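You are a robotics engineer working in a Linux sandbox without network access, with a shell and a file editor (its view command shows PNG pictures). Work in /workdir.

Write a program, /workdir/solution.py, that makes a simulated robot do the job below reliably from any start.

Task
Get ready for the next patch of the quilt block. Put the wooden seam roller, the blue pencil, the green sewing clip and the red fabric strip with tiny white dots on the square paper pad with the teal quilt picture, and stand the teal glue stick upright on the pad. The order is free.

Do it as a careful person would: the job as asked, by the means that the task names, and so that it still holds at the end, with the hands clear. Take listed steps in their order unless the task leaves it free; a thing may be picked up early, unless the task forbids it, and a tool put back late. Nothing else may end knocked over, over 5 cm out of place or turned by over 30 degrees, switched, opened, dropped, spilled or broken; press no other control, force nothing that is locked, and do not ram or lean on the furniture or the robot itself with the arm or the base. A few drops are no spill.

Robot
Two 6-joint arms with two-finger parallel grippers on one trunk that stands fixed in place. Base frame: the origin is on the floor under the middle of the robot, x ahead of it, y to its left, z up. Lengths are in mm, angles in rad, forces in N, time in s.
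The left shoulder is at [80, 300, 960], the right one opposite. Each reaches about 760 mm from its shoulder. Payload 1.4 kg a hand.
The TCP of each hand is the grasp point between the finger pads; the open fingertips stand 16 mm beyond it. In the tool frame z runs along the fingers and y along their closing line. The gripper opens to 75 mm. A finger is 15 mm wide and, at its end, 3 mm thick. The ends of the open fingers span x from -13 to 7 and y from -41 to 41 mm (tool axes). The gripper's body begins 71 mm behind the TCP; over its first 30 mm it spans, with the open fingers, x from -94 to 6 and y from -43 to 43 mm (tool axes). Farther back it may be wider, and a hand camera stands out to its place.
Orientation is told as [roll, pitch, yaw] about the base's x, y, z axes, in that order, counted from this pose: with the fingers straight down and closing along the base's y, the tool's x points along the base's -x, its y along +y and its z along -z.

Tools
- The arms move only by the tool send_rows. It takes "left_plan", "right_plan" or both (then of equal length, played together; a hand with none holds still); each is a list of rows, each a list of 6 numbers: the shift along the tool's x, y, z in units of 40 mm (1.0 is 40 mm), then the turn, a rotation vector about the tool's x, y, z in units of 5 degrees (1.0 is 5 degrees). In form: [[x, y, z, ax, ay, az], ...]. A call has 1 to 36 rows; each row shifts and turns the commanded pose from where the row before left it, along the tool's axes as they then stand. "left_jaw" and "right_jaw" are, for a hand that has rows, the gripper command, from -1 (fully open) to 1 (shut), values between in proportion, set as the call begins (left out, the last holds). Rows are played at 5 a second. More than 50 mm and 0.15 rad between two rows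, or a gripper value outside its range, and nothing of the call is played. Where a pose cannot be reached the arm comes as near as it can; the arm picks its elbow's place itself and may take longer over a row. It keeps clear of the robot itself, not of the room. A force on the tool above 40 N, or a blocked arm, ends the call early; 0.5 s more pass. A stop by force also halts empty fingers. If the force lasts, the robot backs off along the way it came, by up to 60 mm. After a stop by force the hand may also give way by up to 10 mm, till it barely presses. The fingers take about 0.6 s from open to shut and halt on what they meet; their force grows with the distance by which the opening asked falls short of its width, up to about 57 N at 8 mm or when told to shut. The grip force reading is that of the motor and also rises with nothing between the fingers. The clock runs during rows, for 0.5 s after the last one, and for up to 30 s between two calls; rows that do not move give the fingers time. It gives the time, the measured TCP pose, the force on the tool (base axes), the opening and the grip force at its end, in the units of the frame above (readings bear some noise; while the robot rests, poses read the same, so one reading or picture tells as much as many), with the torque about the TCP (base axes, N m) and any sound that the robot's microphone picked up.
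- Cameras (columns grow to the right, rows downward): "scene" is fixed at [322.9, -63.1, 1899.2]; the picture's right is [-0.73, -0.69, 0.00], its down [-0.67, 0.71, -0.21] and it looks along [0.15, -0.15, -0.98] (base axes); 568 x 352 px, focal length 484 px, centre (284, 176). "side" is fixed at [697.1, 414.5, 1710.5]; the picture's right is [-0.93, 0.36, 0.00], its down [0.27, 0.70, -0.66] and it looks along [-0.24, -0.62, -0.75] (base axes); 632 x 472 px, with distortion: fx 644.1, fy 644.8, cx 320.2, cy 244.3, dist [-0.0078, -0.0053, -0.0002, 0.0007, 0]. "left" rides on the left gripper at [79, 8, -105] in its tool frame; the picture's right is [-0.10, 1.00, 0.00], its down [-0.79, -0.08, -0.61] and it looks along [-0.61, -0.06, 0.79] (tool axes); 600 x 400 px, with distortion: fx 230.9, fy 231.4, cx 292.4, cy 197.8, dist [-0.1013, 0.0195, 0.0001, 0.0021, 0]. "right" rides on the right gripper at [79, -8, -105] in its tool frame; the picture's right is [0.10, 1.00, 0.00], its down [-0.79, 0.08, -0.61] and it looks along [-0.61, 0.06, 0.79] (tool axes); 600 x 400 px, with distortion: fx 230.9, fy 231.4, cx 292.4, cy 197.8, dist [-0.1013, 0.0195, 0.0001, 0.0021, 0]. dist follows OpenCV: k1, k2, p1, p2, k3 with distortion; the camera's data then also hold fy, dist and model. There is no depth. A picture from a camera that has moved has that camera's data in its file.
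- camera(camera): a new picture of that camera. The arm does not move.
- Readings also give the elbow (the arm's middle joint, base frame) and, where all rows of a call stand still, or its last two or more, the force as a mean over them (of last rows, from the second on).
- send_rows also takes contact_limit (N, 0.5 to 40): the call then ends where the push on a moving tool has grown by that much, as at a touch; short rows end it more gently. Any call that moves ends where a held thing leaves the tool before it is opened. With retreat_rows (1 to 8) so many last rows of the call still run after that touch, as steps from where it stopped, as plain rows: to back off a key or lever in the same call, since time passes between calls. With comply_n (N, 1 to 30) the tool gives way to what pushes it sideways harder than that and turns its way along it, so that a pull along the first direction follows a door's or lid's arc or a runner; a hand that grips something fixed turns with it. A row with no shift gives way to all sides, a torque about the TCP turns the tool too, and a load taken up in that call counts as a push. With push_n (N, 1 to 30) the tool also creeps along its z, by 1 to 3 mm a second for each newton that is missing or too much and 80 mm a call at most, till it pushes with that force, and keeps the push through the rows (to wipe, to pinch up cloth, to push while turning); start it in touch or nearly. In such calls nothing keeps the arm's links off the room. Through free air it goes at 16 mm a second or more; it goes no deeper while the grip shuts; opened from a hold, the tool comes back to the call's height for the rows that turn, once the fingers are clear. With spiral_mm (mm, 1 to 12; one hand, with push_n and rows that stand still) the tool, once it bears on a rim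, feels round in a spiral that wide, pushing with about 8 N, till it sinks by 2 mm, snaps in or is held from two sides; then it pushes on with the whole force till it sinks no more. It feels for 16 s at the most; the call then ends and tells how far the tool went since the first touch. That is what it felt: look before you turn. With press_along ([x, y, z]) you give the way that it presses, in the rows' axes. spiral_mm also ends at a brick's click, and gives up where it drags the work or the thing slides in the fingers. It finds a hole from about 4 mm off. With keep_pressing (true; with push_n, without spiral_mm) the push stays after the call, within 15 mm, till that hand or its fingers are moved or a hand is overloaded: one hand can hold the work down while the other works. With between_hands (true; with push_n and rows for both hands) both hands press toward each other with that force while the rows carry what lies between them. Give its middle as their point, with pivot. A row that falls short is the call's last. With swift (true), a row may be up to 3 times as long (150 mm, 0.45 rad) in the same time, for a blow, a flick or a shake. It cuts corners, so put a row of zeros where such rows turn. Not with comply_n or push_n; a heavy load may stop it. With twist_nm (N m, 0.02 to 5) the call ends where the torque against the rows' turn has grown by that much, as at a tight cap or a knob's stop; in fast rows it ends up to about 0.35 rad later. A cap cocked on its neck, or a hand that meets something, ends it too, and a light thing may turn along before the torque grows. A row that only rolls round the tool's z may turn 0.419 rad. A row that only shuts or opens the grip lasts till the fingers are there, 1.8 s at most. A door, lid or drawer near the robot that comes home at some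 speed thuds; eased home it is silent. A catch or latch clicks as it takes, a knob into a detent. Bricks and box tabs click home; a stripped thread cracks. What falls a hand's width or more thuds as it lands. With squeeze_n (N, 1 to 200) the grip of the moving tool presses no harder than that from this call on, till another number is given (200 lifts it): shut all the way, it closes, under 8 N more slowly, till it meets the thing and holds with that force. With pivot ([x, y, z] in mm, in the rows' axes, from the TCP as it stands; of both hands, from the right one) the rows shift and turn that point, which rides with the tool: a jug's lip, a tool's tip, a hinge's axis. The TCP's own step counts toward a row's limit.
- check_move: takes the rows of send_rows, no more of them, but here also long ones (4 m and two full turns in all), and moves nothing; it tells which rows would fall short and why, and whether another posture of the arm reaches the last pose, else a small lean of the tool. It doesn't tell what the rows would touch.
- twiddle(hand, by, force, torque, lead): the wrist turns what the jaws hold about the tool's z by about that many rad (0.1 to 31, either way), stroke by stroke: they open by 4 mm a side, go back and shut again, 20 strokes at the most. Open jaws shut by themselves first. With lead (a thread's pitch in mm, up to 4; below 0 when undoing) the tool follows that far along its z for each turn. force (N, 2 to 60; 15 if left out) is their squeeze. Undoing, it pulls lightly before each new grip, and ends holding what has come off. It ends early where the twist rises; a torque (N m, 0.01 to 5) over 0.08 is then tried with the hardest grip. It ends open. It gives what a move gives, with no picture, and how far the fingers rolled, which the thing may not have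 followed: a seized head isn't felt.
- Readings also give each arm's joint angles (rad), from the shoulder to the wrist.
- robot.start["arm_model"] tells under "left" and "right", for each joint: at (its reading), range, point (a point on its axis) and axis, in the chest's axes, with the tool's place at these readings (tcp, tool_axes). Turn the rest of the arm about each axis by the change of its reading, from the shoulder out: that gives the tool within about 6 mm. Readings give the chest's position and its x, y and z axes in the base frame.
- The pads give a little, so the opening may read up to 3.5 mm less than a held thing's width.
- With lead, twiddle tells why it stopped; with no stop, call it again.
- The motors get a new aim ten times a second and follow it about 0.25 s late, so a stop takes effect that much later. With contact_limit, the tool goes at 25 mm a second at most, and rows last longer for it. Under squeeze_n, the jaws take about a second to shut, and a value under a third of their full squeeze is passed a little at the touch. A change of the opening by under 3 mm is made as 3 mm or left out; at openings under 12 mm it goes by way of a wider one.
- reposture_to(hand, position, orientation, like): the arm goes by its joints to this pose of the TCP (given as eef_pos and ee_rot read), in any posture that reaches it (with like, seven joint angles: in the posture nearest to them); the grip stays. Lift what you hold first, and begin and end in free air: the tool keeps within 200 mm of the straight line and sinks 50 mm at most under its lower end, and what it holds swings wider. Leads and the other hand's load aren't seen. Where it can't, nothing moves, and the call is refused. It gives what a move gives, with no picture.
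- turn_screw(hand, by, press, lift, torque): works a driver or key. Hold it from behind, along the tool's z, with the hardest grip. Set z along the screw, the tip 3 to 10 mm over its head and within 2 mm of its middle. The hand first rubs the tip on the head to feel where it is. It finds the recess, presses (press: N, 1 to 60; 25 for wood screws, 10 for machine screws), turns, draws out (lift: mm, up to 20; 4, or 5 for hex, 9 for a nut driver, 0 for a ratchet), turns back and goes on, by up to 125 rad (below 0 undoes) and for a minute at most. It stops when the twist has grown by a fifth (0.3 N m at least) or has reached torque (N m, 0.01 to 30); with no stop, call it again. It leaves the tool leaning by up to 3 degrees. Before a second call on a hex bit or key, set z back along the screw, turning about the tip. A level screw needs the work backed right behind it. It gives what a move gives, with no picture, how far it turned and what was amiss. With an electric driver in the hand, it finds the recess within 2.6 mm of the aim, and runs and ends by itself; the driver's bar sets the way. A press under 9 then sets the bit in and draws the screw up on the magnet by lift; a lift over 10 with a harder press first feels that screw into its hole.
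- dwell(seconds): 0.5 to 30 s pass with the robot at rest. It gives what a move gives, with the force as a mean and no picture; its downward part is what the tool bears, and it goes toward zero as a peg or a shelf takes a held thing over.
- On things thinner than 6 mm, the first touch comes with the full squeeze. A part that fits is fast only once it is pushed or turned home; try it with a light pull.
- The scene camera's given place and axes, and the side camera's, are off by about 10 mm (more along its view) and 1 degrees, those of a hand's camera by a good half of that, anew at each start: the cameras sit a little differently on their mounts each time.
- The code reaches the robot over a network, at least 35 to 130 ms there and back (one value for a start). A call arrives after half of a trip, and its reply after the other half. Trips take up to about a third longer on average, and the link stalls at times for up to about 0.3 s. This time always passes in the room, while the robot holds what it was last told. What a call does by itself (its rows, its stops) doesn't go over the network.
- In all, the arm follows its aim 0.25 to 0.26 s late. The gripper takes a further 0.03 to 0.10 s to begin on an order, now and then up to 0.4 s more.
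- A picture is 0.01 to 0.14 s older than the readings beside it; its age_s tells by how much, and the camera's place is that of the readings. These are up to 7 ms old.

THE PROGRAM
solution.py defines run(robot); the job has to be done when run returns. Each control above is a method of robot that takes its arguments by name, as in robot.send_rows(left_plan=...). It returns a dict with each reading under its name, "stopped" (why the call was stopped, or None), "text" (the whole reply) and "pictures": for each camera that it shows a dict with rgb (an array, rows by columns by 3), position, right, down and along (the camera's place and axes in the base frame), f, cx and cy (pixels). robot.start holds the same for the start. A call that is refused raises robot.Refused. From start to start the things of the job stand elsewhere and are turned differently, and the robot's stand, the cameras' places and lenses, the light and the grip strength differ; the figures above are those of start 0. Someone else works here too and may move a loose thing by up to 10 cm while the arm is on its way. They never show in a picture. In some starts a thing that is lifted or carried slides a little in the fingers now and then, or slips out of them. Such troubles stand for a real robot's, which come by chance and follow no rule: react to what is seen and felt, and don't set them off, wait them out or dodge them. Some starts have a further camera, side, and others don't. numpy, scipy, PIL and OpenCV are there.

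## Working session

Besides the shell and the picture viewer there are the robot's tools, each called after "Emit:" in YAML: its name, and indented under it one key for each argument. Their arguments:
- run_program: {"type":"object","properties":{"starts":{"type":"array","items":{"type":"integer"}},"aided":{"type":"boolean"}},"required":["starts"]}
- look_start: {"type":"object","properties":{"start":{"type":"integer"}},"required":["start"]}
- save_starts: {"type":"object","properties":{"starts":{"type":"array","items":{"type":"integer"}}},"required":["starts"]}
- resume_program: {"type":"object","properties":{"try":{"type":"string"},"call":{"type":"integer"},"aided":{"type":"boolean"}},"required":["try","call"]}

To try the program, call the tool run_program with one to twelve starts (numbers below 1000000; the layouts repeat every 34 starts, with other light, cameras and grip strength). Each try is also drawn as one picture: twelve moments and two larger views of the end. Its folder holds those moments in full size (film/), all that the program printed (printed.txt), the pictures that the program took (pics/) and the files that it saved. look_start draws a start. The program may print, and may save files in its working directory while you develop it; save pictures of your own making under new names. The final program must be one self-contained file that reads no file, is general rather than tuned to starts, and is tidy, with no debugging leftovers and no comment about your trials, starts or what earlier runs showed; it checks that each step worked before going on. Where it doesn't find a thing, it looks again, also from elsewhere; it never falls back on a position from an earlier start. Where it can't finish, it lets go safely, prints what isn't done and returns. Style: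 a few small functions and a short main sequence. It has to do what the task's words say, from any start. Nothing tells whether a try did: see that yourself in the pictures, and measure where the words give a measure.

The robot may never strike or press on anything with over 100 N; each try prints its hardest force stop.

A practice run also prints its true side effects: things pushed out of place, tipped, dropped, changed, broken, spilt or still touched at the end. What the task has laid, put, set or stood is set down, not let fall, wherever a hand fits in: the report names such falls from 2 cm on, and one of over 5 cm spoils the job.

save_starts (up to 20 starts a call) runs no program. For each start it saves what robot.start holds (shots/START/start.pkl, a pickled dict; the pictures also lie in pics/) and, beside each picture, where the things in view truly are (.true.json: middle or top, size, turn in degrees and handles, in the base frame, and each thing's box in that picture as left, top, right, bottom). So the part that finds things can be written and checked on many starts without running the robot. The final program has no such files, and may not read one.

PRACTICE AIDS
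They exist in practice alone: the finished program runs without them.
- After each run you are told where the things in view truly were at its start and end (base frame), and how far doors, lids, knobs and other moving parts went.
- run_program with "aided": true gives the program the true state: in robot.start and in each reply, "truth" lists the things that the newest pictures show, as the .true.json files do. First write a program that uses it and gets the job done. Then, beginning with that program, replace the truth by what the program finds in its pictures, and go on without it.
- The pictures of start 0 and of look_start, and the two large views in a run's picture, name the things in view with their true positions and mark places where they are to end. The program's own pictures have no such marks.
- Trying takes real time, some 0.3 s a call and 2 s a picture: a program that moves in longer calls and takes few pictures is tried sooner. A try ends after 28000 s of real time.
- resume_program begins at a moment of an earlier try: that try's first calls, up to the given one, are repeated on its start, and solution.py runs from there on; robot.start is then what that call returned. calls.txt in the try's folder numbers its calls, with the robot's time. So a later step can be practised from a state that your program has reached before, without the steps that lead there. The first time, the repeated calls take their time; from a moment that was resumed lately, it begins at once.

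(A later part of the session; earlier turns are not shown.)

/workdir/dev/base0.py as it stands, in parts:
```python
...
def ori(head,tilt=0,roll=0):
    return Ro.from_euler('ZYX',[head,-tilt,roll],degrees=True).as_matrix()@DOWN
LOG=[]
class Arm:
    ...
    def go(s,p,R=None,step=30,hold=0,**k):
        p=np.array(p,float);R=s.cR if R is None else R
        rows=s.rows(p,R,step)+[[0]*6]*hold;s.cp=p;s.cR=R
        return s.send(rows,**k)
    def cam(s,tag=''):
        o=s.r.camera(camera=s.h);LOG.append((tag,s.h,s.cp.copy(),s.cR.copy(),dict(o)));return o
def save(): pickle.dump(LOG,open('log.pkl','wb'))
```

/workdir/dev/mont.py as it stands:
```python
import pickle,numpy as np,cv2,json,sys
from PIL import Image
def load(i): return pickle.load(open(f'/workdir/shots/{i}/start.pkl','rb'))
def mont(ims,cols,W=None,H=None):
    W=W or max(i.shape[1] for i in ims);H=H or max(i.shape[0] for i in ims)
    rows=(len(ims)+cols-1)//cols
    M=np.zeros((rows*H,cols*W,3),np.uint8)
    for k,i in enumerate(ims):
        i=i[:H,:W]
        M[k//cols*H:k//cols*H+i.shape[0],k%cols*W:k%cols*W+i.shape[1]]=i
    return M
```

```bash
cd /workdir/runs/002_start1; ls -R . | head -40; head -c 6000 printed.txt; cat calls.txt | head
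```

```text
.:
calls.txt
film
film.png
log.pkl
pics
printed.txt
solution.py

./film:
00_0s.png
01_0s.png
02_5s.png
03_5s.png
04_11s.png
05_11s.png
06_17s.png
07_17s.png
08_23s.png
09_23s.png
10_25s.png
11_25s.png

./pics:
000_left.json
000_left.png
000_right.json
000_right.png
000_scene.json
000_scene.png
000_side.json
000_side.png
008_left.json
008_left.png
dict_keys(['dotted fabric strip', 'foundation paper pad', 'seam roller', 'pencil', 'sewing clip', 'glue stick', 'seam roller wheel', 'glue stick cap', 'green clip jaw', 'wound bobbin', 'spare bobbin'])
zero left t 0.8 cmd [ 305.5  300.4 1033. ] err [0. 0. 0.] [0. 0. 0.] F [ 0.7  0.1 -0.8] w 75.0 0.0 stop None []
time_s: 0.8
left_eef_pos: [305.5, 300.4, 1033.0]
left_ee_rot: [0.0, -0.002, -0.007]
left_force: [0.7, 0.1, -0.8]
left_mean force: [0.32, 0.2, -0.02]
left_wrist_torque: [-0.01, 0.0, 0.01]
left_grip_width: 75.0
left_finger_force: 0.0
left_joint angles: [0.0, 0.084, 0.0, 1.527, 1.531, 1.571, -0.005]
left_elbow: [102.1, 299.9, 1222.9]
right_eef_pos: [237.8, -461.3, 1034.2]
right_ee_rot: [0.002, -0.007, -0.005]
right_force: [0.5, -0.1, 0.3]
right_mean force: [0.21, -0.16, 0.24]
right_wrist_torque: [0.02, -0.01, -0.03]
right_grip_width: 75.0
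right_finger_force: 0.1
right_joint angles: [-0.632, 0.024, 0.0, 1.585, 1.529, 1.564, -0.627]
right_elbow: [81.1, -315.8, 1223.9]
left joints allow a turn about the tool's z of: [2.094, -2.094]
chest position: [0.2, -0.0, 960.2]
chest axes: [[1.0, 0.0, 0.0], [0.0, 1.0, 0.0], [0.0, 0.0, 1.0]]
dict_keys(['stopped', 'text', 'time_s', 'left_eef_pos', 'left_ee_rot', 'left_force', 'left_mean force', 'left_wrist_torque', 'left_grip_width', 'left_finger_force', 'left_joint angles', 'left_elbow', 'right_eef_pos', 'right_ee_rot', 'right_force', 'right_mean force', 'right_wrist_torque', 'right_grip_width', 'right_finger_force', 'right_joint angles', 'right_elbow', "left joints allow a turn about the tool's z of", 'chest position', 'chest axes', 'truth', 'pictures'])
zero left t 1.6 cmd [ 305.5  300.4 1033. ] err [0. 0. 0.] [0. 0. 0.] F [-0.4  0.3  0.5] w 75.0 0.0 stop None []
m1 left t 3.0 cmd [ 400.  230. 1020.] err [-2.   2.6  1.3] [ 0.    0.32 -0.17] F [-5.6  2.6 -4.8] w 75.0 0.0 stop None []
time_s: 3.0
left_eef_pos: [398.0, 232.6, 1021.3]
left_ee_rot: [0.0, -0.169, -0.003]
left_force: [-5.6, 2.6, -4.8]
left_wrist_torque: [-0.04, -0.01, -0.09]
left_grip_width: 75.0
left_finger_force: 0.0
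left_joint angles: [0.188, 0.312, 0.0, 1.281, 1.382, 1.602, 0.183]
left_elbow: [158.9, 281.0, 1211.0]
right_eef_pos: [237.8, -461.4, 1034.2]
right_ee_rot: [0.002, -0.007, -0.005]
right_force: [0.2, -0.4, -0.4]
right_wrist_torque: [-0.01, 0.01, -0.02]
right_grip_width: 75.0
right_finger_force: 0.0
right_joint angles: [-0.632, 0.024, 0.0, 1.585, 1.529, 1.564, -0.627]
right_elbow: [81.1, -315.8, 1223.9]
left joints allow a turn about the tool's z of: [2.269, -1.92]
chest position: [0.2, -0.0, 960.2]
chest axes: [[1.0, 0.0, 0.0], [0.0, 1.0, 0.0], [0.0, 0.0, 1.0]]
zero left t 3.9 cmd [ 400.  230. 1020.] err [-1.9  2.5  1.3] [ 0.    0.32 -0.17] F [-3.6  1.3 -1.6] w 75.0 0.0 stop None []
zero left t 4.7 cmd [ 400.  230. 1020.] err [-1.9  2.5  1.3] [ 0.    0.32 -0.17] F [-3.   1.6 -1.7] w 75.0 0.2 stop None []
zero left t 5.5 cmd [ 400.  230. 1020.] err [-1.9  2.5  1.3] [ 0.    0.32 -0.17] F [-3.1  1.1 -1.8] w 75.0 0.1 stop None []
taken dict_keys(['stopped', 'text', 'taken', 'truth', 'pictures'])
dz left t 6.4 cmd [ 400.  230. 1018.] err [-0.4  1.5  3.4] [-0.11 -0.08 -0.19] F [0.5 1.  1.8] w 75.0 0.1 stop None []
dz left t 7.2 cmd [ 400.  230. 1016.] err [0.  1.5 3. ] [-0.11  0.03 -0.19] F [2.3 0.6 1.5] w 75.0 0.0 stop None []
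dz left t 8.0 cmd [ 400.  230. 1014.] err [0.  1.3 3.4] [-0.11  0.03 -0.19] F [0.8 0.4 1.7] w 75.0 0.1 stop None []
dz left t 8.8 cmd [ 400.  230. 1012.] err [0.  1.3 2.1] [-0.06  0.09 -0.18] F [2.7 0.  2.3] w 75.0 0.1 stop None []
dz left t 9.7 cmd [ 400.  230. 1010.] err [0.1 0.7 0.5] [-0.06  0.2  -0.18] F [5.7 0.6 3.1] w 75.0 0.1 stop None []
dz left t 10.5 cmd [ 400.  230. 1008.] err [0.2 0.9 1.6] [-0.06  0.2  -0.18] F [1.3 0.2 1.8] w 75.0 0.1 stop None []
dz left t 11.3 cmd [ 400.  230. 1010.] err [ 0.1  0.9 -0.3] [-0.06  0.2  -0.18] F [-1.2  1.  -0.9] w 75.0 0.1 stop None []
dz left t 12.1 cmd [ 400.  230. 1012.] err [-0.8  0.9 -1.9] [ 0.    0.43 -0.17] F [-3.1  1.7 -2.4] w 75.0 0.0 stop None []
dz left t 12.9 cmd [ 400.  230. 1014.] err [-0.3  0.7 -1.1] [-0.11  0.2  -0.25] F [-4.1  0.9 -2.8] w 75.0 0.0 stop None []
dz left t 13.7 cmd [ 400.  230. 1016.] err [-0.5  0.8 -1.7] [ 0.    0.32 -0.17] F [-6.8  2.9 -5. ] w 75.0 0.0 stop None []
dz left t 14.6 cmd [ 400.  230. 1018.] err [-0.1  0.6 -0.2] [-0.11 -0.03 -0.19] F [-0.5  0.6 -0.9] w 75.0 0.1 stop None []
dz left t 15.4 cmd [ 400.  230. 1020.] err [-0.6  0.7 -0.4] [-0.11  0.09 -0.19] F [-7.3  2.1 -4.2] w 75.0 0.0 stop None []
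dy left t 16.2 cmd [ 400.  232. 1020.] err [-0.8 -0.5  0. ] [-0.11  0.09 -0.13] F [-3.   0.9 -1.6] w 75.0 0.0 stop None []
dy left t 17.0 cmd [ 400.  234. 1020.] err [-0.6 -1.7  0. ] [-0.11  0.03 -0.02] F [-2.5  0.1 -1.5] w 75.0 0.1 stop None []
dy left t 17.8 cmd [ 400.  236. 1020.] err [-0.2 -2.3  0. ] [-0.11  0.03 -0.02] F [-2.5 -0.3 -1. ] w 75.0 0.0 stop None []
dy left t 18.6 cmd [ 400.  238. 1020.] err [ 0.3 -1.9 -0.2] [-0.    0.03  0.11] F [-2.3  0.2 -1.1] w 75.0 0.1 stop None []
dy left t 19.5 cmd [ 400.  240. 1020.] err [ 0.5 -2.2  0. ] [-0.    0.03  0.23] F [ 0.4 -0.5  0.1] w 75.0 0.1 stop None []
dy left t 20.3 cmd [ 400.  242. 1020.] err [ 0.8 -1.8 -0.3] [-0.    0.09  0.23] F [-1.7  0.  -1. ] w 75.0 0.1 stop None []
dx left t 21.1 cmd [ 402.  242. 1020.] err [-1.1 -0.4 -0.2] [0.11 0.09 0.25] F [-3.3  0.8 -2.9] w 75.0 0.1 stop None []
dx left t 21.9 cmd [ 404.  242. 1020.] err [-1.9 -0.7  0.3] [ 0.   -0.08  0.23] F [-5.   0.2 -2.5] w 75.0 0.2 stop None []
dx left t 22.7 cmd [ 406.  242. 1020.] err [-0.1 -0.8  1.2] [ 0.   -0.31  0.17] F [-8.5  0.2 -5.4] w 75.0 0.0 stop None []
dx left t 23.7 cmd [ 408.  242. 1020.] err [ 0.1 -0.5  1.2] [ 0.   -0.31  0.17] F [-4.5  0.6 -3. ] w 75.0 0.0 stop None []
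dx left t 24.5 cmd [ 410.  242. 1020.] err [-1.  -0.9  1.1] [ 0.   -0.31  0.17] F [-5.1  0.2 -2.2] w 75.0 0.1 stop None []
dx left t 25.3 cmd [ 412.  242. 1020.] err [-1.3 -0.9  1.1] [ 0.   -0.31  0.17] F [-5.8  0.4 -3.5] w 75.0 0.1 stop None []
1 0.8 s send_rows
2 1.6 s send_rows
3 3.0 s send_rows
4 3.9 s send_rows
5 4.7 s send_rows
6 5.5 s send_rows
7 5.6 s camera
8 6.4 s send_rows
9 7.2 s send_rows
10 8.0 s send_rows
```

View /workdir/runs/002_start1/film.png

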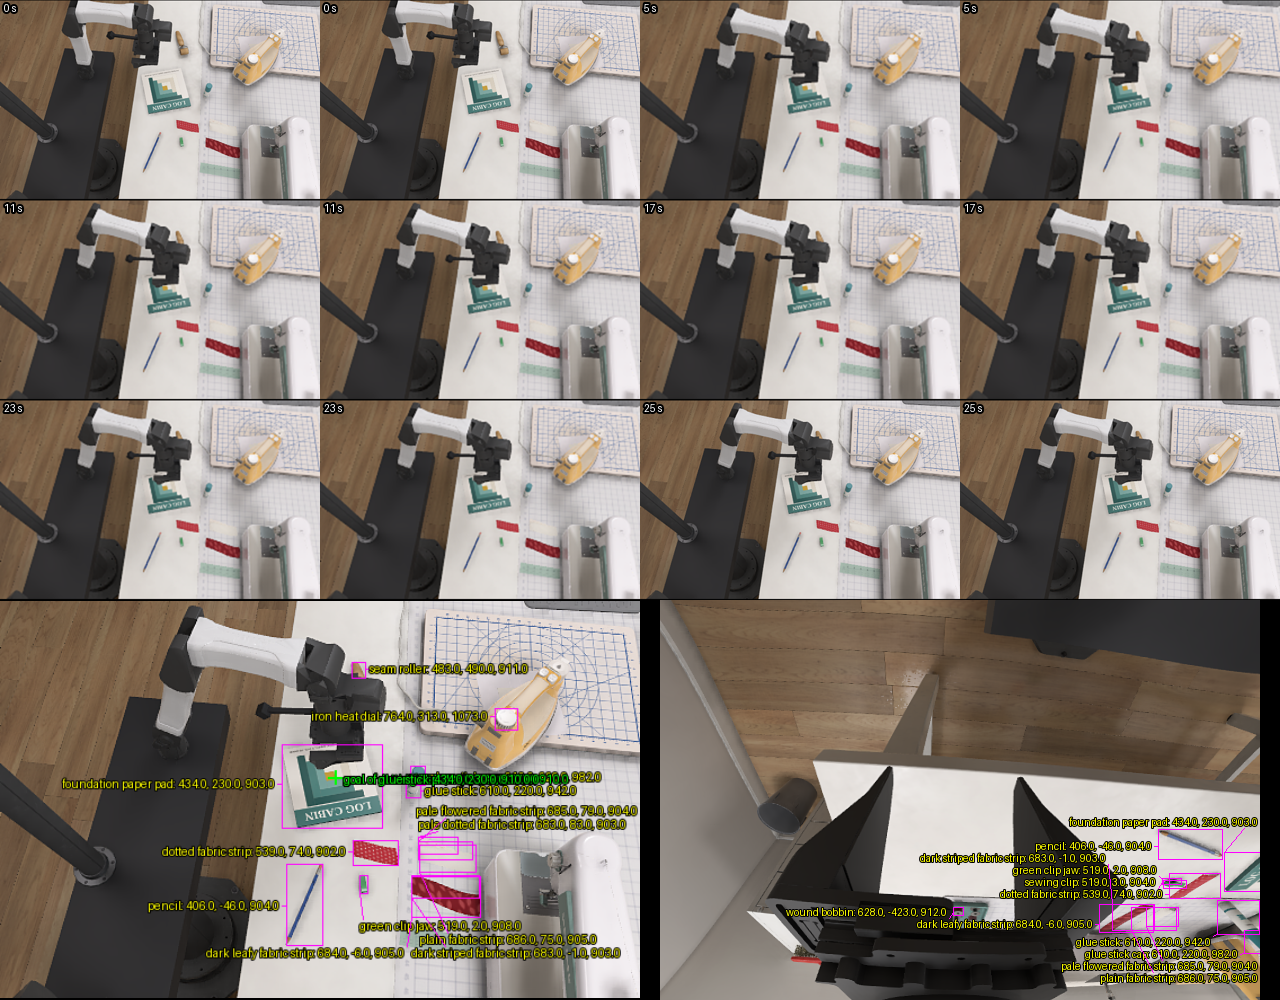

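```bash
cd /workdir/dev; cat > kin0.py <<'E'
def fk(model,q,chest=np.array([0,0,960.]),full=False):
    R=np.eye(3);t=np.zeros(3);fr=[]
    for p,a,q0,qi in zip(model['point'],model['axis'],model['at'],q):
        p=np.array(p);a=np.array(a,float)
        fr.append((R@p+t+chest,R@a))
        if np.linalg.norm(a)<.5: continue
        Ri=Ro.from_rotvec(a/np.linalg.norm(a)*(qi-q0)).as_matrix()
        t=t+R@(p-Ri@p);R=R@Ri
    out=(R@np.array(model['tcp'])+t+chest,R@np.array(model['tool_axes']).T)
    return out+(fr,) if full else out
def ik(h,p,R):
    """p (...,3), R (...,3,3) -> joint angles (...,6), stretch"""
    sg=1 if h=='left' else -1
    z=R[...,2]
    W=p-R@np.array([44.,0,166.3])-np.array([60,300*sg,960.])
    az=np.arctan2(W[...,1],W[...,0]);c,s=np.cos(az),np.sin(az)
    u=np.stack([c,s,0*c],-1);n=np.stack([-s,c,0*c],-1)
    zu=(z*u).sum(-1);zn=(z*n).sum(-1)
    pitch=np.arctan2(zu,-z[...,2]);side=np.arcsin(np.clip(zn,-1,1))
    r=np.hypot(W[...,0],W[...,1])-20-74*np.sin(pitch);hh=W[...,2]+74*np.cos(pitch)
    d=np.hypot(r,hh);L1,L2=264,252.2
    bend=np.arccos(np.clip((d*d-L1*L1-L2*L2)/(2*L1*L2),-1,1))
    q2=np.arctan2(r,hh)-np.arctan2(L2*np.sin(bend),L1+L2*np.cos(bend))
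    q4=bend+0.240
    q5=np.pi-pitch-q2-q4
    fw=u*np.cos(pitch)[...,None]+np.array([0,0,1.])*np.sin(pitch)[...,None]
    y0=np.cross(fw,z);x=-R[...,0]
    roll=np.arctan2((x*y0).sum(-1),(x*fw).sum(-1))
    return np.stack([-sg*az,q2,q4,q5,np.pi/2+sg*side,sg*roll],-1),d
E
cat > t.py <<'E'
exec(open('base0.py').read());exec(open('kin0.py').read())
m=pickle.load(open('../shots/1/start.pkl','rb'))['arm_model']
rng=np.random.default_rng(0)
for h in m:
  for k in range(5):
    q=np.array([0,.5,0,1.5,.5,1.57,0])+rng.uniform(-.8,.8,7);q[2]=0
    p,R=fk(m[h],q);print(q[[0,1,3,4,5,6]],(ik(h,p,R)[0]-q[[0,1,3,4,5,6]])*100)
E
python t.py
```

```text
[0.22 0.13 0.73 1.   2.23 0.17] [-0.01  0.05 -0.12  0.06 -0.01 -0.01]
[ 0.37  0.57  2.01 -0.3   2.14 -0.75] [ 0.    0.01 -0.06  0.04 -0.   -0.  ]
[ 0.37 -0.02  1.57  0.18  1.45 -0.75] [ 0.02  0.01 -0.05  0.04  0.02 -0.  ]
[-0.6   0.77  1.68  0.31  2.37  0.77] [-0.02 -0.   -0.03  0.02 -0.01 -0.02]
[ 0.3   0.74  1.32 -0.08  1.92  0.04] [-0.    0.01 -0.06  0.04 -0.01 -0.01]
[-0.3   0.48  2.19  0.27  1.68 -0.29] [-0.01  0.04 -0.03 -0.    0.01  0.  ]
[ 0.15  0.24  2.12  0.06  1.77 -0.67] [-0.    0.04 -0.03  0.01  0.01  0.01]
[ 0.53  0.96  2.1  -0.21  1.31 -0.56] [-0.    0.04 -0.02 -0.    0.    0.  ]
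[-0.08  0.97  0.78  0.35  1.09 -0.65] [-0.    0.02 -0.05  0.04  0.    0.  ]
[ 0.13  0.18  1.02  1.21  1.35 -0.63] [-0.    0.04 -0.1   0.06  0.01  0.  ]
```

```bash
cd /workdir/dev; cat >> kin0.py <<'E'
LO=np.array([-2.5,-1.5,0.45,-1.50,0.1,-2.0]);HI=np.array([2.5,2.0,3.0,1.50,3.0,2.0])
def ok(h,p,R):
    q,d=ik(h,np.array(p,float),R);return ((q>LO)&(q<HI)).all(-1)
E
cat > e2.py <<'E'
def run(robot):
    LOG.append(('start','',0,0,dict(robot.start)))
    T={t['name']:t for t in robot.start['truth']}
    c=np.array(T['foundation paper pad']['centre'])
    rng=np.random.default_rng(1)
    A={h:Arm(robot,h) for h in ('left','right')}
    for h,a in A.items():
        a.go([a.cp[0],a.cp[1],1025],tag='up')
    for h,a in A.items():
        sg=1 if h=='left' else -1
        home=a.cp.copy(),a.cR.copy()
        az=np.degrees(np.arctan2(c[1]-300*sg,c[0]-60))
        P=[]
        for k in range(5000):
            hd=az+rng.uniform(-100,100);tl=rng.uniform(-5,35);ro=rng.uniform(-10,10)
            p=np.r_[c[:2]+rng.uniform(-50,30,2),rng.uniform(960,1030)]
            R=ori(hd,tl,ro)
            if ok(h,p,R):P.append((hd,p,R))
            if len(P)==12:break
        P.sort(key=lambda t:t[0])
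        if P: a.go(np.r_[P[6][1][:2],1025],ori(az,30),tag='via')
        for hd,p,R in P:
            a.go(p,R,hold=2,tag='cal');a.cam('pic')
        a.go(np.r_[c[:2],1025],ori(az,30),tag='via')
        a.go(*home,tag='home')
    LOG.append(('scene','',0,0,dict(robot.camera(camera='scene'))))
    save()
E
cat base0.py kin0.py e2.py > ../solution.py
```

```text
(no output)
```

Emit:
run_program:
  starts: [16,11,8]
  aided: true

```text
start 16: the program ran to its end; ended at 64 s after 57 calls; force stops 0; side effects: none; picture: runs/003_start16/film.png
truly, at the start (base frame, mm): dotted fabric strip middle [539.0, -176.0, 902.0], its own corners [[490.0, -152.0, 900.0], [496.0, -188.0, 900.0], [588.0, -198.0, 900.0], [582.0, -161.0, 900.0]], 100% lying open; foundation paper pad middle [470.0, -20.0, 903.0], turned -90.0 degrees; seam roller middle [377.0, 123.0, 911.0], turned 162.0 degrees; pencil middle [371.0, -292.0, 904.0], turned -74.0 degrees; sewing clip middle [430.0, -190.0, 904.0], turned 67.0 degrees; glue stick middle [610.0, -30.0, 942.0], turned -90.0 degrees; seam roller wheel middle [319.0, 143.0, 915.0], turned to 9.5 degrees (shut 0.0, open 360.0); green clip jaw middle [430.0, -189.0, 908.0], turned to -0.0 degrees (shut 0.0, open 36.0); iron cord middle [619.0, 465.0, 921.0]; glue stick cap middle [610.0, -30.0, 982.0], turned -90.0 degrees; spare bobbin middle [628.0, -637.0, 912.0], turned -90.0 degrees
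truly, at the end (base frame, mm): dotted fabric strip middle [539.0, -176.0, 902.0], its own corners [[490.0, -152.0, 900.0], [496.0, -188.0, 900.0], [588.0, -198.0, 900.0], [582.0, -161.0, 900.0]], 100% lying open; foundation paper pad middle [470.0, -20.0, 903.0], turned -90.0 degrees; seam roller middle [377.0, 123.0, 911.0], turned 162.0 degrees; pencil middle [371.0, -292.0, 904.0], turned -74.0 degrees; sewing clip middle [430.0, -190.0, 904.0], turned 67.0 degrees; glue stick middle [610.0, -30.0, 942.0], turned -90.0 degrees; seam roller wheel middle [319.0, 143.0, 915.0], turned to 9.5 degrees (shut 0.0, open 360.0); green clip jaw middle [430.0, -189.0, 908.0], turned to -0.0 degrees (shut 0.0, open 36.0); iron cord middle [619.0, 465.0, 921.0]; spare bobbin middle [628.0, -637.0, 912.0], turned -90.0 degrees
truly, parts that move: seam roller wheel turns from 0 (shut) to 360 (open) degrees: 9.5 at the start, 9.5 to 9.5 on the way, 9.5 at the end; green clip jaw turns from 0 (shut) to 36 (open) degrees: -0 at the start, -0 to -0 on the way, -0 at the end; iron heat dial turns from 0 (shut) to 210 (open) degrees: 0 at the start, 0 to 0 on the way, 0 at the end
 -3.4] w 75.1 0.2 stop None []
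cal left t 24.5 cmd [480.42 -64.77 971.63] err [-27.12  43.37   3.97] [1.34 3.24 4.94] F [-1.5  0.2  0. ] w 75.1 0.1 stop None []
cal left t 26.2 cmd [473.2    4.09 963.13] err [-32.3   44.01  -1.23] [1.51 3.88 4.28] F [ 4.  -3.4  2.2] w 75.1 0.0 stop None []
via left t 28.1 cmd [ 470.  -20. 1025.] err [-27.2  44.9   1.6] [0.91 2.77 5.02] F [-7.   3.9 -4.4] w 75.1 0.0 stop None []
home left t 31.1 cmd [ 316.8  300.7 1025. ] err [-30.7   5.   13.7] [ 0.23 -0.17  2.02] F [ 3.1 -0.5  0.6] w 75.1 0.0 stop None []
via right t 34.8 cmd [ 437.89  -60.85 1025.  ] err [-1.69 -1.85  1.7 ] [ 0.27  0.22 -0.15] F [-7.2 -5.6 -4.8] w 75.1 0.0 stop None []
cal right t 37.8 cmd [435.41 -40.6  961.12] err [ 1.19 -0.8   2.78] [ 0.43 -0.33  0.32] F [-2.5 -2.1 -1.1] w 75.1 0.1 stop None []
cal right t 39.3 cmd [465.19 -52.83 982.3 ] err [-0.69 -0.87  2.8 ] [-0.45 -0.25 -0.11] F [-5.6 -1.9 -2.9] w 75.1 0.0 stop None []
cal right t 41.0 cmd [ 436.86  -36.03 1010.34] err [-0.86 -0.17 -4.54] [-0.08  0.96  0.02] F [1.6 1.8 0.6] w 75.1 0.0 stop None []
cal right t 42.7 cmd [439.44   1.25 965.42] err [-0.34 -1.05  4.68] [ 0.33 -0.17 -0.27] F [-1.1 -0.9  0.7] w 75.1 0.0 stop None []
cal right t 44.2 cmd [457.05 -31.54 982.73] err [-0.85  0.24 -5.23] [-0.61  0.5  -0.25] F [4.1 3.  1.5] w 75.1 0.1 stop None []
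cal right t 45.5 cmd [444.22  -9.85 971.3 ] err [-0.32  1.15  6.2 ] [ 0.7  -0.37  0.39] F [0.3 0.7 2.3] w 75.1 0.1 stop None []
cal right t 47.5 cmd [437.89 -60.85 999.58] err [-2.39  1.75  3.82] [ 0.4  -0.43 -0.07] F [-4.  -3.1 -1.5] w 75.1 0.1 stop None []
cal right t 49.3 cmd [ 438.19    8.85 1023.31] err [-0.09  0.05 -4.61] [-0.56  0.78  0.28] F [ 0.6  0.1 -1. ] w 75.1 0.0 stop None []
cal right t 51.0 cmd [ 430.1     8.04 1017.49] err [ 0.8  -2.04  3.81] [ 0.39 -0.54 -0.39] F [-5.  -5.  -4.2] w 75.1 0.1 stop None []
cal right t 52.7 cmd [488.97 -37.44 970.37] err [-0.07 -1.36  3.63] [-0.1  -0.27 -0.23] F [2.9 2.5 2.7] w 75.1 0.0 stop None []
cal right t 55.2 cmd [422.73 -55.52 980.14] err [ 0.87  1.42 -4.24] [-0.34  0.31 -0.31] F [4.  3.  1.1] w 75.1 0.1 stop None []
cal right t 56.9 cmd [440.62 -60.41 962.37] err [-0.72  0.01  2.23] [ 0.62 -0.01 -0.08] F [-6.  -3.8 -2.1] w 75.1 0.1 stop None []
via right t 59.7 cmd [ 470.  -20. 1025.] err [-0.9 -2.4 -1.6] [-0.03  0.23  0.1 ] F [-6.  -4.7 -5.2] w 75.1 0.0 stop None []
home right t 63.7 cmd [ 237.2 -463.3 1025. ] err [-2.8 -1.2  3. ] [-0.   -0.29 -0.17] F [-1.6  2.2 -1.8] w 75.1 0.0 stop None []

start 11: the program ran to its end; ended at 66 s after 57 calls; force stops 0; side effects: none; picture: runs/003_start11/film.png
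truly, at the start (base frame, mm): dotted fabric strip middle [539.0, -176.0, 902.0], its own corners [[490.0, -152.0, 900.0], [496.0, -188.0, 900.0], [588.0, -198.0, 900.0], [582.0, -161.0, 900.0]], 100% lying open; foundation paper pad middle [465.0, -7.0, 903.0], turned -94.0 degrees; seam roller middle [454.0, 197.0, 911.0], turned 116.0 degrees; pencil middle [488.0, -328.0, 904.0], turned -94.0 degrees; sewing clip middle [381.0, -289.0, 904.0], turned 172.0 degrees; glue stick middle [610.0, -30.0, 942.0], turned -90.0 degrees; seam roller wheel middle [427.0, 252.0, 915.0], turned to 9.5 degrees (shut 0.0, open 360.0); green clip jaw middle [380.0, -289.0, 908.0], turned to -0.0 degrees (shut 0.0, open 36.0); iron cord middle [619.0, 465.0, 921.0]; spare bobbin middle [628.0, -637.0, 912.0], turned -90.0 degrees
truly, at the end (base frame, mm): dotted fabric strip middle [539.0, -176.0, 902.0], its own corners [[490.0, -152.0, 900.0], [496.0, -188.0, 900.0], [588.0, -198.0, 900.0], [582.0, -161.0, 900.0]], 100% lying open; foundation paper pad middle [465.0, -7.0, 903.0], turned -94.0 degrees; seam roller middle [454.0, 197.0, 911.0], turned 116.0 degrees; pencil middle [488.0, -328.0, 904.0], turned -94.0 degrees; sewing clip middle [381.0, -289.0, 904.0], turned 172.0 degrees; glue stick middle [610.0, -30.0, 942.0], turned -90.0 degrees; seam roller wheel middle [427.0, 252.0, 915.0], turned to 9.5 degrees (shut 0.0, open 360.0); green clip jaw middle [380.0, -289.0, 908.0], turned to -0.0 degrees (shut 0.0, open 36.0); iron cord middle [619.0, 465.0, 921.0]; spare bobbin middle [628.0, -637.0, 912.0], turned -90.0 degrees; glue stick cap middle [610.0, -30.0, 982.0], turned -90.0 degrees
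truly, parts that move: seam roller wheel turns from 0 (shut) to 360 (open) degrees: 9.5 at the start, 9.5 to 9.5 on the way, 9.5 at the end; green clip jaw turns from 0 (shut) to 36 (open) degrees: -0 at the start, -0 to -0 on the way, -0 at the end; iron heat dial turns from 0 (shut) to 210 (open) degrees: 0 at the start, 0 to 0 on the way, 0 at the end
1 0.0 stop None []
cal left t 24.5 cmd [475.42 -51.77 971.63] err [-2.92  1.07  3.77] [ 0.05  0.15 -0.27] F [-5.   4.4 -1.9] w 75.1 0.0 stop None []
cal left t 27.4 cmd [424.05 -19.73 966.45] err [ 1.75 -0.37 -4.05] [ 0.44  0.17 -0.26] F [ 1.  -0.9 -0.2] w 75.1 0.0 stop None []
via left t 30.6 cmd [ 465.   -7. 1025.] err [-0.5 -1.7  4.3] [-0.18 -0.4   0.09] F [-9.   6.2 -5.2] w 75.1 0.0 stop None []
home left t 33.6 cmd [ 305.2  297.8 1025. ] err [ 2.8 -1.9 -2.2] [-0.23 -0.06  0.23] F [ 0.1 -0.6 -0.5] w 75.1 0.0 stop None []
via right t 37.6 cmd [ 420.73   -7.27 1025.  ] err [ 0.37 -1.53  3.3 ] [ 0.33  0.14 -0.16] F [-6.2 -7.3 -5.7] w 75.1 0.0 stop None []
cal right t 40.5 cmd [430.41 -27.6  961.12] err [-1.41  1.9   3.78] [ 0.34 -0.14  0.54] F [-6.3 -4.2 -1.9] w 75.1 0.0 stop None []
cal right t 42.2 cmd [ 431.86  -23.03 1010.34] err [ 0.74  0.93 -3.94] [ 0.06  0.52 -0.46] F [4.2 3.6 2.4] w 75.1 0.1 stop None []
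cal right t 43.6 cmd [ 417.87  -53.41 1020.79] err [1.03 0.31 2.61] [ 0.25 -0.75 -0.4 ] F [-1.8 -1.6 -0.7] w 75.1 0.1 stop None []
cal right t 45.9 cmd [ 489.67  -21.33 1011.11] err [-1.77 -0.27  4.59] [ 0.1  -0.52 -0.25] F [-3.  -1.   0.1] w 75.1 0.1 stop None []
cal right t 47.5 cmd [ 427.5    20.83 1023.93] err [-0.2   1.57 -8.53] [-0.34  0.66  0.25] F [-1.4 -0.3 -2.9] w 75.1 0.0 stop None []
cal right t 49.2 cmd [ 446.26   -0.06 1012.84] err [-0.36 -0.64  2.36] [ 0.14 -0.55 -0.32] F [-5.9 -3.  -2.2] w 75.1 0.1 stop None []
cal right t 50.8 cmd [ 420.73   -7.27 1012.66] err [ 2.37 -0.83 -6.06] [-0.46  0.65 -0.4 ] F [2.2 1.7 1.1] w 75.1 0.0 stop None []
cal right t 52.3 cmd [ 425.1    21.04 1017.49] err [ 0.8  -0.54  2.01] [ 0.66 -0.03  0.28] F [-4.5 -3.9 -1.7] w 75.1 0.1 stop None []
cal right t 54.3 cmd [ 427.98    8.76 1014.31] err [-0.58  0.14 -0.51] [-0.43  0.05 -0.27] F [-2.9 -0.6 -1.7] w 75.1 0.1 stop None []
cal right t 56.0 cmd [468.2   17.09 963.13] err [ 0.1   0.61 -4.83] [-0.02  0.6  -0.07] F [3.9 2.5 1.2] w 75.1 0.0 stop None []
cal right t 57.6 cmd [417.73 -42.52 980.14] err [ 3.27  0.22 -5.64] [-0.19  0.09 -0.27] F [4.4 2.8 1. ] w 75.1 0.0 stop None []
cal right t 59.5 cmd [423.85 -21.36 967.68] err [-0.25 -0.94  2.82] [ 0.3  -0.15 -0.58] F [-5.  -4.9 -3.2] w 75.1 0.0 stop None []
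via right t 62.2 cmd [ 465.   -7. 1025.] err [-1.1  0.4 -7.3] [-0.47  0.98  0.9 ] F [-3.  -1.2 -2.6] w 75.1 0.1 stop None []
home right t 66.2 cmd [ 236.4 -462.7 1025. ] err [ 0.5  0.1 -1. ] [ 0.23 -0.52  0.06] F [-0.9  2.  -0.8] w 75.1 0.1 stop None []

start 8: the program ran to its end; ended at 63 s after 57 calls; force stops 0; side effects: none; picture: runs/003_start8/film.png
truly, at the start (base frame, mm): dotted fabric strip middle [539.0, -226.0, 902.0], its own corners [[490.0, -202.0, 900.0], [496.0, -238.0, 900.0], [588.0, -248.0, 900.0], [582.0, -211.0, 900.0]], 100% lying open; foundation paper pad middle [452.0, -59.0, 903.0], turned -91.0 degrees; seam roller middle [440.0, 122.0, 911.0], turned -54.0 degrees; pencil middle [517.0, -388.0, 904.0], turned -126.0 degrees; sewing clip middle [330.0, -242.0, 904.0], turned 175.0 degrees; glue stick middle [610.0, -80.0, 942.0], turned -90.0 degrees; green clip jaw middle [329.0, -242.0, 908.0], turned to -0.0 degrees (shut 0.0, open 36.0); seam roller wheel middle [476.0, 71.0, 915.0], turned to 9.5 degrees (shut 0.0, open 360.0); iron cord middle [619.0, 415.0, 921.0]
truly, at the end (base frame, mm): dotted fabric strip middle [539.0, -226.0, 902.0], its own corners [[490.0, -202.0, 900.0], [496.0, -238.0, 900.0], [588.0, -248.0, 900.0], [582.0, -211.0, 900.0]], 100% lying open; foundation paper pad middle [452.0, -59.0, 903.0], turned -91.0 degrees; seam roller middle [440.0, 122.0, 911.0], turned -54.0 degrees; pencil middle [517.0, -388.0, 904.0], turned -126.0 degrees; sewing clip middle [330.0, -242.0, 904.0], turned 175.0 degrees; glue stick middle [610.0, -80.0, 942.0], turned -90.0 degrees; green clip jaw middle [329.0, -242.0, 908.0], turned to -0.0 degrees (shut 0.0, open 36.0); seam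 roller wheel middle [476.0, 71.0, 915.0], turned to 9.5 degrees (shut 0.0, open 360.0); iron cord middle [619.0, 415.0, 921.0]
truly, parts that move: green clip jaw turns from 0 (shut) to 36 (open) degrees: -0 at the start, -0 to -0 on the way, -0 at the end; seam roller wheel turns from 0 (shut) to 360 (open) degrees: 9.5 at the start, 9.5 to 9.5 on the way, 9.5 at the end; iron heat dial turns from 0 (shut) to 210 (open) degrees: 0 at the start, 0 to 0 on the way, 0 at the end
4.   2.2] w 75.0 0.1 stop None []
cal left t 23.9 cmd [431.2  -73.13 985.74] err [2.2  1.13 5.26] [-0.77 -0.09 -0.1 ] F [-0.6  1.5  0.3] w 75.0 0.0 stop None []
cal left t 25.8 cmd [455.2  -34.91 963.13] err [ 0.6  -0.09 -5.33] [ 0.59  0.77 -0.55] F [ 5.3 -4.3  2.2] w 75.0 0.1 stop None []
via left t 27.8 cmd [ 452.  -59. 1025.] err [ 1.8  2.1 -2.6] [-0.76 -0.52  4.75] F [-3.5  2.8 -0.9] w 75.0 0.0 stop None []
home left t 31.0 cmd [ 306.2  300.7 1025. ] err [-23.5  -6.9 -10. ] [-0.52  0.04  4.24] F [ 0.9 -1.1 -0.1] w 75.0 0.0 stop None []
via right t 34.8 cmd [ 445.38  -57.87 1025.  ] err [-3.08 -1.03  3.3 ] [0.21 0.04 0.16] F [2.7 0.2 1.2] w 75.0 0.0 stop None []
cal right t 37.8 cmd [403.58 -87.5  986.82] err [-1.48 -0.2   1.98] [ 0.51 -0.05  0.51] F [-2.6 -3.6 -2. ] w 75.0 0.0 stop None []
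cal right t 39.5 cmd [480.43 -84.87 978.49] err [-3.53 -0.43  2.21] [-0.18 -0.43 -0.24] F [-6.  -3.2 -1.9] w 75.0 0.1 stop None []
cal right t 41.5 cmd [ 474.01  -35.03 1023.01] err [ -0.81  -2.27 -10.11] [-0.97  0.92 -0.47] F [ 1.8  0.4 -0.5] w 75.0 0.1 stop None []
cal right t 43.4 cmd [405.27 -70.48 973.02] err [ 1.43  1.48 -4.12] [-0.36  0.12 -0.08] F [2.6 3.6 1.5] w 75.0 0.2 stop None []
cal right t 44.9 cmd [403.62 -33.29 970.58] err [-1.42 -0.61  1.22] [ 0.3  -0.49 -0.25] F [-3.7 -2.6 -2. ] w 75.0 0.1 stop None []
cal right t 46.6 cmd [412.54 -79.26 990.17] err [-3.04 -0.54  0.73] [-0.   -0.64  0.01] F [-6.3 -2.6 -2.3] w 75.0 0.1 stop None []
cal right t 48.1 cmd [ 445.38  -57.87 1017.9 ] err [-1.78 -0.03 -1.2 ] [-0.52  0.1  -0.12] F [2.1 2.8 2.4] w 75.0 0.1 stop None []
cal right t 49.5 cmd [ 420.92  -70.39 1012.61] err [-0.02  2.69 -4.01] [-0.67  0.31 -0.18] F [8.9 4.2 3.6] w 75.0 0.0 stop None []
cal right t 51.0 cmd [ 461.55  -66.37 1028.23] err [-1.75 -1.03  3.27] [ 0.56 -0.29 -0.01] F [-6.2 -3.4 -3.1] w 75.0 0.1 stop None []
cal right t 52.7 cmd [407.87 -67.52 961.86] err [-0.47 -0.88 -4.66] [-0.55  0.22 -0.45] F [4.4 2.7 2.4] w 75.0 0.1 stop None []
cal right t 54.2 cmd [458.2  -39.58 967.5 ] err [-2.   -1.22  2.3 ] [-0.3  -0.07 -0.2 ] F [-5.  -1.4 -1.7] w 75.0 0.0 stop None []
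cal right t 56.2 cmd [422.62 -99.41 962.37] err [-4.02  1.61 -0.37] [0.37 0.37 0.14] F [-3.  -1.6 -1.9] w 75.0 0.1 stop None []
via right t 58.9 cmd [ 452.  -59. 1025.] err [-0.3 -0.1 -0.1] [ 0.13 -0.02  0.27] F [-3.7 -2.9 -3.9] w 75.0 0.0 stop None []
home right t 62.7 cmd [ 237.8 -461.1 1025. ] err [-0.7  3.2  0.2] [ 0.28 -0.63  0.17] F [-3.2  2.9 -3.3] w 75.0 0.1 stop None []
```

```bash
cd /workdir/dev; grep left ../runs/003_start16/printed.txt | cut -c1-150; grep left ../runs/003_start8/printed.txt | tail -5|cut -c1-150; cat > t.py <<'E'
exec(open('base0.py').read());exec(open('kin0.py').read())
for s in (16,8):
  L=pickle.load(open(f'../runs/003_start{s}/log.pkl','rb'))
  for tag,h,cp,cR,o in L:
    if tag in('cal','via','home') and h=='left':
        ex=[l for l in o['text'].split('\n') if not l.startswith(('left_','right_','chest','time_s','left joints'))]
        if ex: print(tag,cp,ex,o['left_joint angles'],ik(h,cp,cR), [k for k in o if not k.startswith(('left_','right_'))])
E
python t.py
```

```text
up left t 0.8 cmd [ 316.8  300.7 1025. ] err [0.6 0.4 1.7] [-0.    0.17  0.11] F [2.6 0.7 1.4] w 75.1 0.1 stop None []
via left t 4.6 cmd [ 495.89  -45.05 1025.  ] err [-8.39 35.75 15.2 ] [-2.88 -1.3   4.96] F [-4.8  4.2 -3.4] w 75.1 0.0 stop None []
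cal left t 7.4 cmd [448.78 -18.68 986.67] err [-28.48  38.48  -3.07] [1.5  3.77 5.01] F [ 5.4 -2.3  1.9] w 75.1 0.1 stop None []
cal left t 9.9 cmd [460.32   4.42 976.3 ] err [-33.52  41.88  -1.8 ] [1.26 3.91 4.08] F [ 1.  -0.5 -1.3] w 75.1 0.0 stop None []
cal left t 11.4 cmd [487.97 -13.06 974.07] err [-33.87  43.56   2.03] [1.09 2.82 4.97] F [-6.   3.1 -2.4] w 75.1 0.0 stop None []
cal left t 13.2 cmd [ 432.5     7.83 1023.93] err [-29.5   40.77  -0.73] [2.02 3.34 4.57] F [ 3.9 -1.9  2.5] w 75.1 0.0 stop None []
cal left t 14.8 cmd [465.    -0.41 973.81] err [-36.6   46.21   3.69] [1.09 3.39 4.6 ] F [-3.1  3.5 -1.8] w 75.1 0.1 stop None []
cal left t 16.4 cmd [481.5  -27.95 970.43] err [-30.8   45.15   5.07] [1.22 2.56 4.58] F [-3.1  1.6 -1.2] w 75.1 0.1 stop None []
cal left t 17.9 cmd [495.89 -45.05 989.63] err [-28.09  46.45   0.27] [1.77 3.31 4.52] F [-3.1  1.8 -1.4] w 75.1 0.1 stop None []
cal left t 19.6 cmd [432.98 -12.38 987.61] err [-29.48  40.28   0.49] [1.65 4.05 4.53] F [ 3.5 -2.   1.1] w 75.1 0.0 stop None []
cal left t 21.3 cmd [449.2  -34.13 985.74] err [-28.5   43.83   5.46] [0.59 2.94 4.55] F [-3.4  5.4 -3. ] w 75.1 0.1 stop None []
cal left t 22.8 cmd [ 432.98   -4.24 1014.31] err [-28.68  41.24   6.39] [0.77 3.42 4.5 ] F [-4.5  5.1 -3.4] w 75.1 0.2 stop None []
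cal left t 24.5 cmd [480.42 -64.77 971.63] err [-27.12  43.37   3.97] [1.34 3.24 4.94] F [-1.5  0.2  0. ] w 75.1 0.1 stop None []
cal left t 26.2 cmd [473.2    4.09 963.13] err [-32.3   44.01  -1.23] [1.51 3.88 4.28] F [ 4.  -3.4  2.2] w 75.1 0.0 stop None []
via left t 28.1 cmd [ 470.  -20. 1025.] err [-27.2  44.9   1.6] [0.91 2.77 5.02] F [-7.   3.9 -4.4] w 75.1 0.0 stop None []
home left t 31.1 cmd [ 316.8  300.7 1025. ] err [-30.7   5.   13.7] [ 0.23 -0.17  2.02] F [ 3.1 -0.5  0.6] w 75.1 0.0 stop None []
cal left t 22.1 cmd [414.98 -51.38 987.61] err [ 3.02  0.08 -2.61] [ 0.25  0.6  -0.24] F [ 4.6 -4.   2.2] w 75.0 0.1 stop None []
cal left t 23.9 cmd [431.2  -73.13 985.74] err [2.2  1.13 5.26] [-0.77 -0.09 -0.1 ] F [-0.6  1.5  0.3] w 75.0 0.0 stop None []
cal left t 25.8 cmd [455.2  -34.91 963.13] err [ 0.6  -0.09 -5.33] [ 0.59  0.77 -0.55] F [ 5.3 -4.3  2.2] w 75.0 0.1 stop None []
via left t 27.8 cmd [ 452.  -59. 1025.] err [ 1.8  2.1 -2.6] [-0.76 -0.52  4.75] F [-3.5  2.8 -0.9] w 75.0 0.0 stop None []
home left t 31.0 cmd [ 306.2  300.7 1025. ] err [-23.5  -6.9 -10. ] [-0.52  0.04  4.24] F [ 0.9 -1.1 -0.1] w 75.0 0.0 stop None []
via [ 495.89  -45.05 1025.  ] ['left hand out of reach, approached as far as the arm can: row 12 (row 12: joint 4 at its end (1 is at the shoulder); short by 22.0 mm and 0.035 rad)'] [0.623, 0.885, 0.0, 0.342, 1.344, 1.573, 0.054] (array([0.67, 0.99, 0.24, 1.38, 1.57, 0.01]), np.float64(541.3924045276336)) ['stopped', 'text', 'time_s', 'left hand out of reach, approached as far as the arm can', "left joints allow a turn about the tool's z of", 'chest position', 'chest axes', 'truth', 'pictures']
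home [ 316.8  300.7 1025. ] ['left hand out of reach, approached as far as the arm can: row 12 (row 12: joint 4 at its end (1 is at the shoulder); short by 26.0 mm and 0.052 rad)'] [-0.028, -0.037, 0.0, 1.62, 1.501, 1.569, 0.007] (array([-0.01,  0.07,  1.56,  1.45,  1.56, -0.01]), np.float64(407.61428559309513)) ['stopped', 'text', 'time_s', 'left hand out of reach, approached as far as the arm can', "left joints allow a turn about the tool's z of", 'chest position', 'chest axes', 'truth', 'pictures']
via [ 452.  -59. 1025.] ["left hand out of reach, approached as far as the arm can: row 6 (row 6: the arm can't take that pose from this posture; short by 8.0 mm and 0.07 rad)"] [0.742, 0.937, 0.0, 0.311, 1.356, 1.609, 0.073] (array([ 0.74,  0.97,  0.24,  1.41,  1.57, -0.  ]), np.float64(521.1159332107792)) ['stopped', 'text', 'time_s', 'left hand out of reach, approached as far as the arm can', "left joints allow a turn about the tool's z of", 'chest position', 'chest axes', 'truth', 'pictures']
```

```bash
cd /workdir/dev; cat > t.py <<'E'
exec(open('base0.py').read());exec(open('kin0.py').read())
from mont import *
L=pickle.load(open(f'../runs/003_start11/log.pkl','rb'))
P=[(h,o['pictures'][h]) for tag,h,cp,cR,o in L if tag=='pic']
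Image.fromarray(mont([p['rgb'] for h,p in P[0:24:4]],2)).save('z.png')
E
python t.py
```

```text
(no output)
```

View /workdir/dev/z.png

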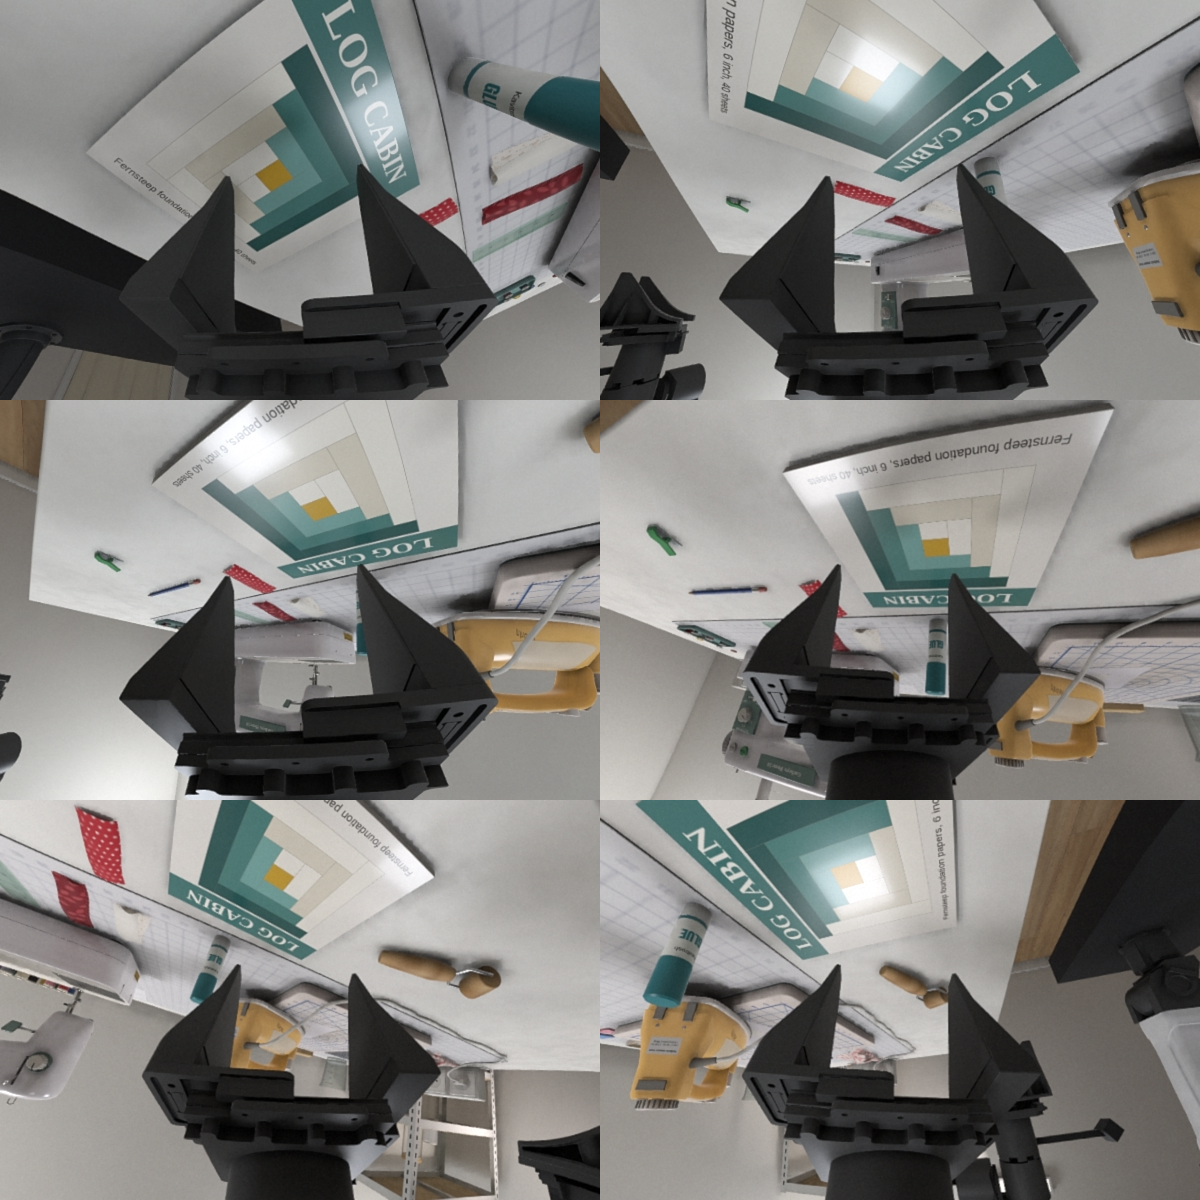

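```bash
cd /workdir/dev; cat > cam0.py <<'E'
class Cam:
    def __init__(s,pic):
        s.rgb=pic['rgb'];s.p=np.array(pic['position'],float)
        M=np.array([pic['right'],pic['down'],pic['along']],float).T
        u,_,v=np.linalg.svd(M);s.R=u@v
        s.K=np.array([[pic['f'],0,pic['cx']],[0,pic.get('fy',pic['f']),pic['cy']],[0,0,1.]])
        s.d=np.array(pic.get('dist',np.zeros(5)),float)
    def proj(s,P):
        c=(np.asarray(P,float)-s.p)@s.R
        z=np.maximum(c[...,2],1e-3);x=c[...,0]/z;y=c[...,1]/z
        r2=np.minimum(x*x+y*y,9);k1,k2,p1,p2,k3=s.d
        g=1+r2*(k1+r2*(k2+r2*k3))
        return np.stack([s.K[0,0]*(x*g+2*p1*x*y+p2*(r2+2*x*x))+s.K[0,2],s.K[1,1]*(y*g+p1*(r2+2*y*y)+2*p2*x*y)+s.K[1,2]],-1)
    def rays(s,uv):
        n=cv2.undistortPointsIter(np.asarray(uv,float).reshape(-1,1,2),s.K,s.d,None,None,(3,30,1e-6)).reshape(-1,2)
        return np.c_[n,np.ones(len(n))]@s.R.T
    def hit(s,uv,z):
        r=s.rays(uv);return s.p+r*((z-s.p[2])/r[:,2])[:,None]
    def warp(s,P):
        m=s.proj(P).astype(np.float32);return cv2.remap(s.rgb,m[...,0],m[...,1],cv2.INTER_CUBIC)
E
cat > t.py <<'E'
exec(open('base0.py').read());exec(open('kin0.py').read());exec(open('cam0.py').read())
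from mont import *
ims=[]
for s in (16,8):
  L=pickle.load(open(f'../runs/003_start{s}/log.pkl','rb'))
  P=[(h,o['pictures'][h]) for tag,h,cp,cR,o in L if tag=='pic']
  ims+=[cv2.resize(p['rgb'],None,fx=.4,fy=.4,interpolation=cv2.INTER_AREA) for h,p in P]
Image.fromarray(mont(ims,6)).save('z.png')
E
python t.py
```

```text
(no output)
```

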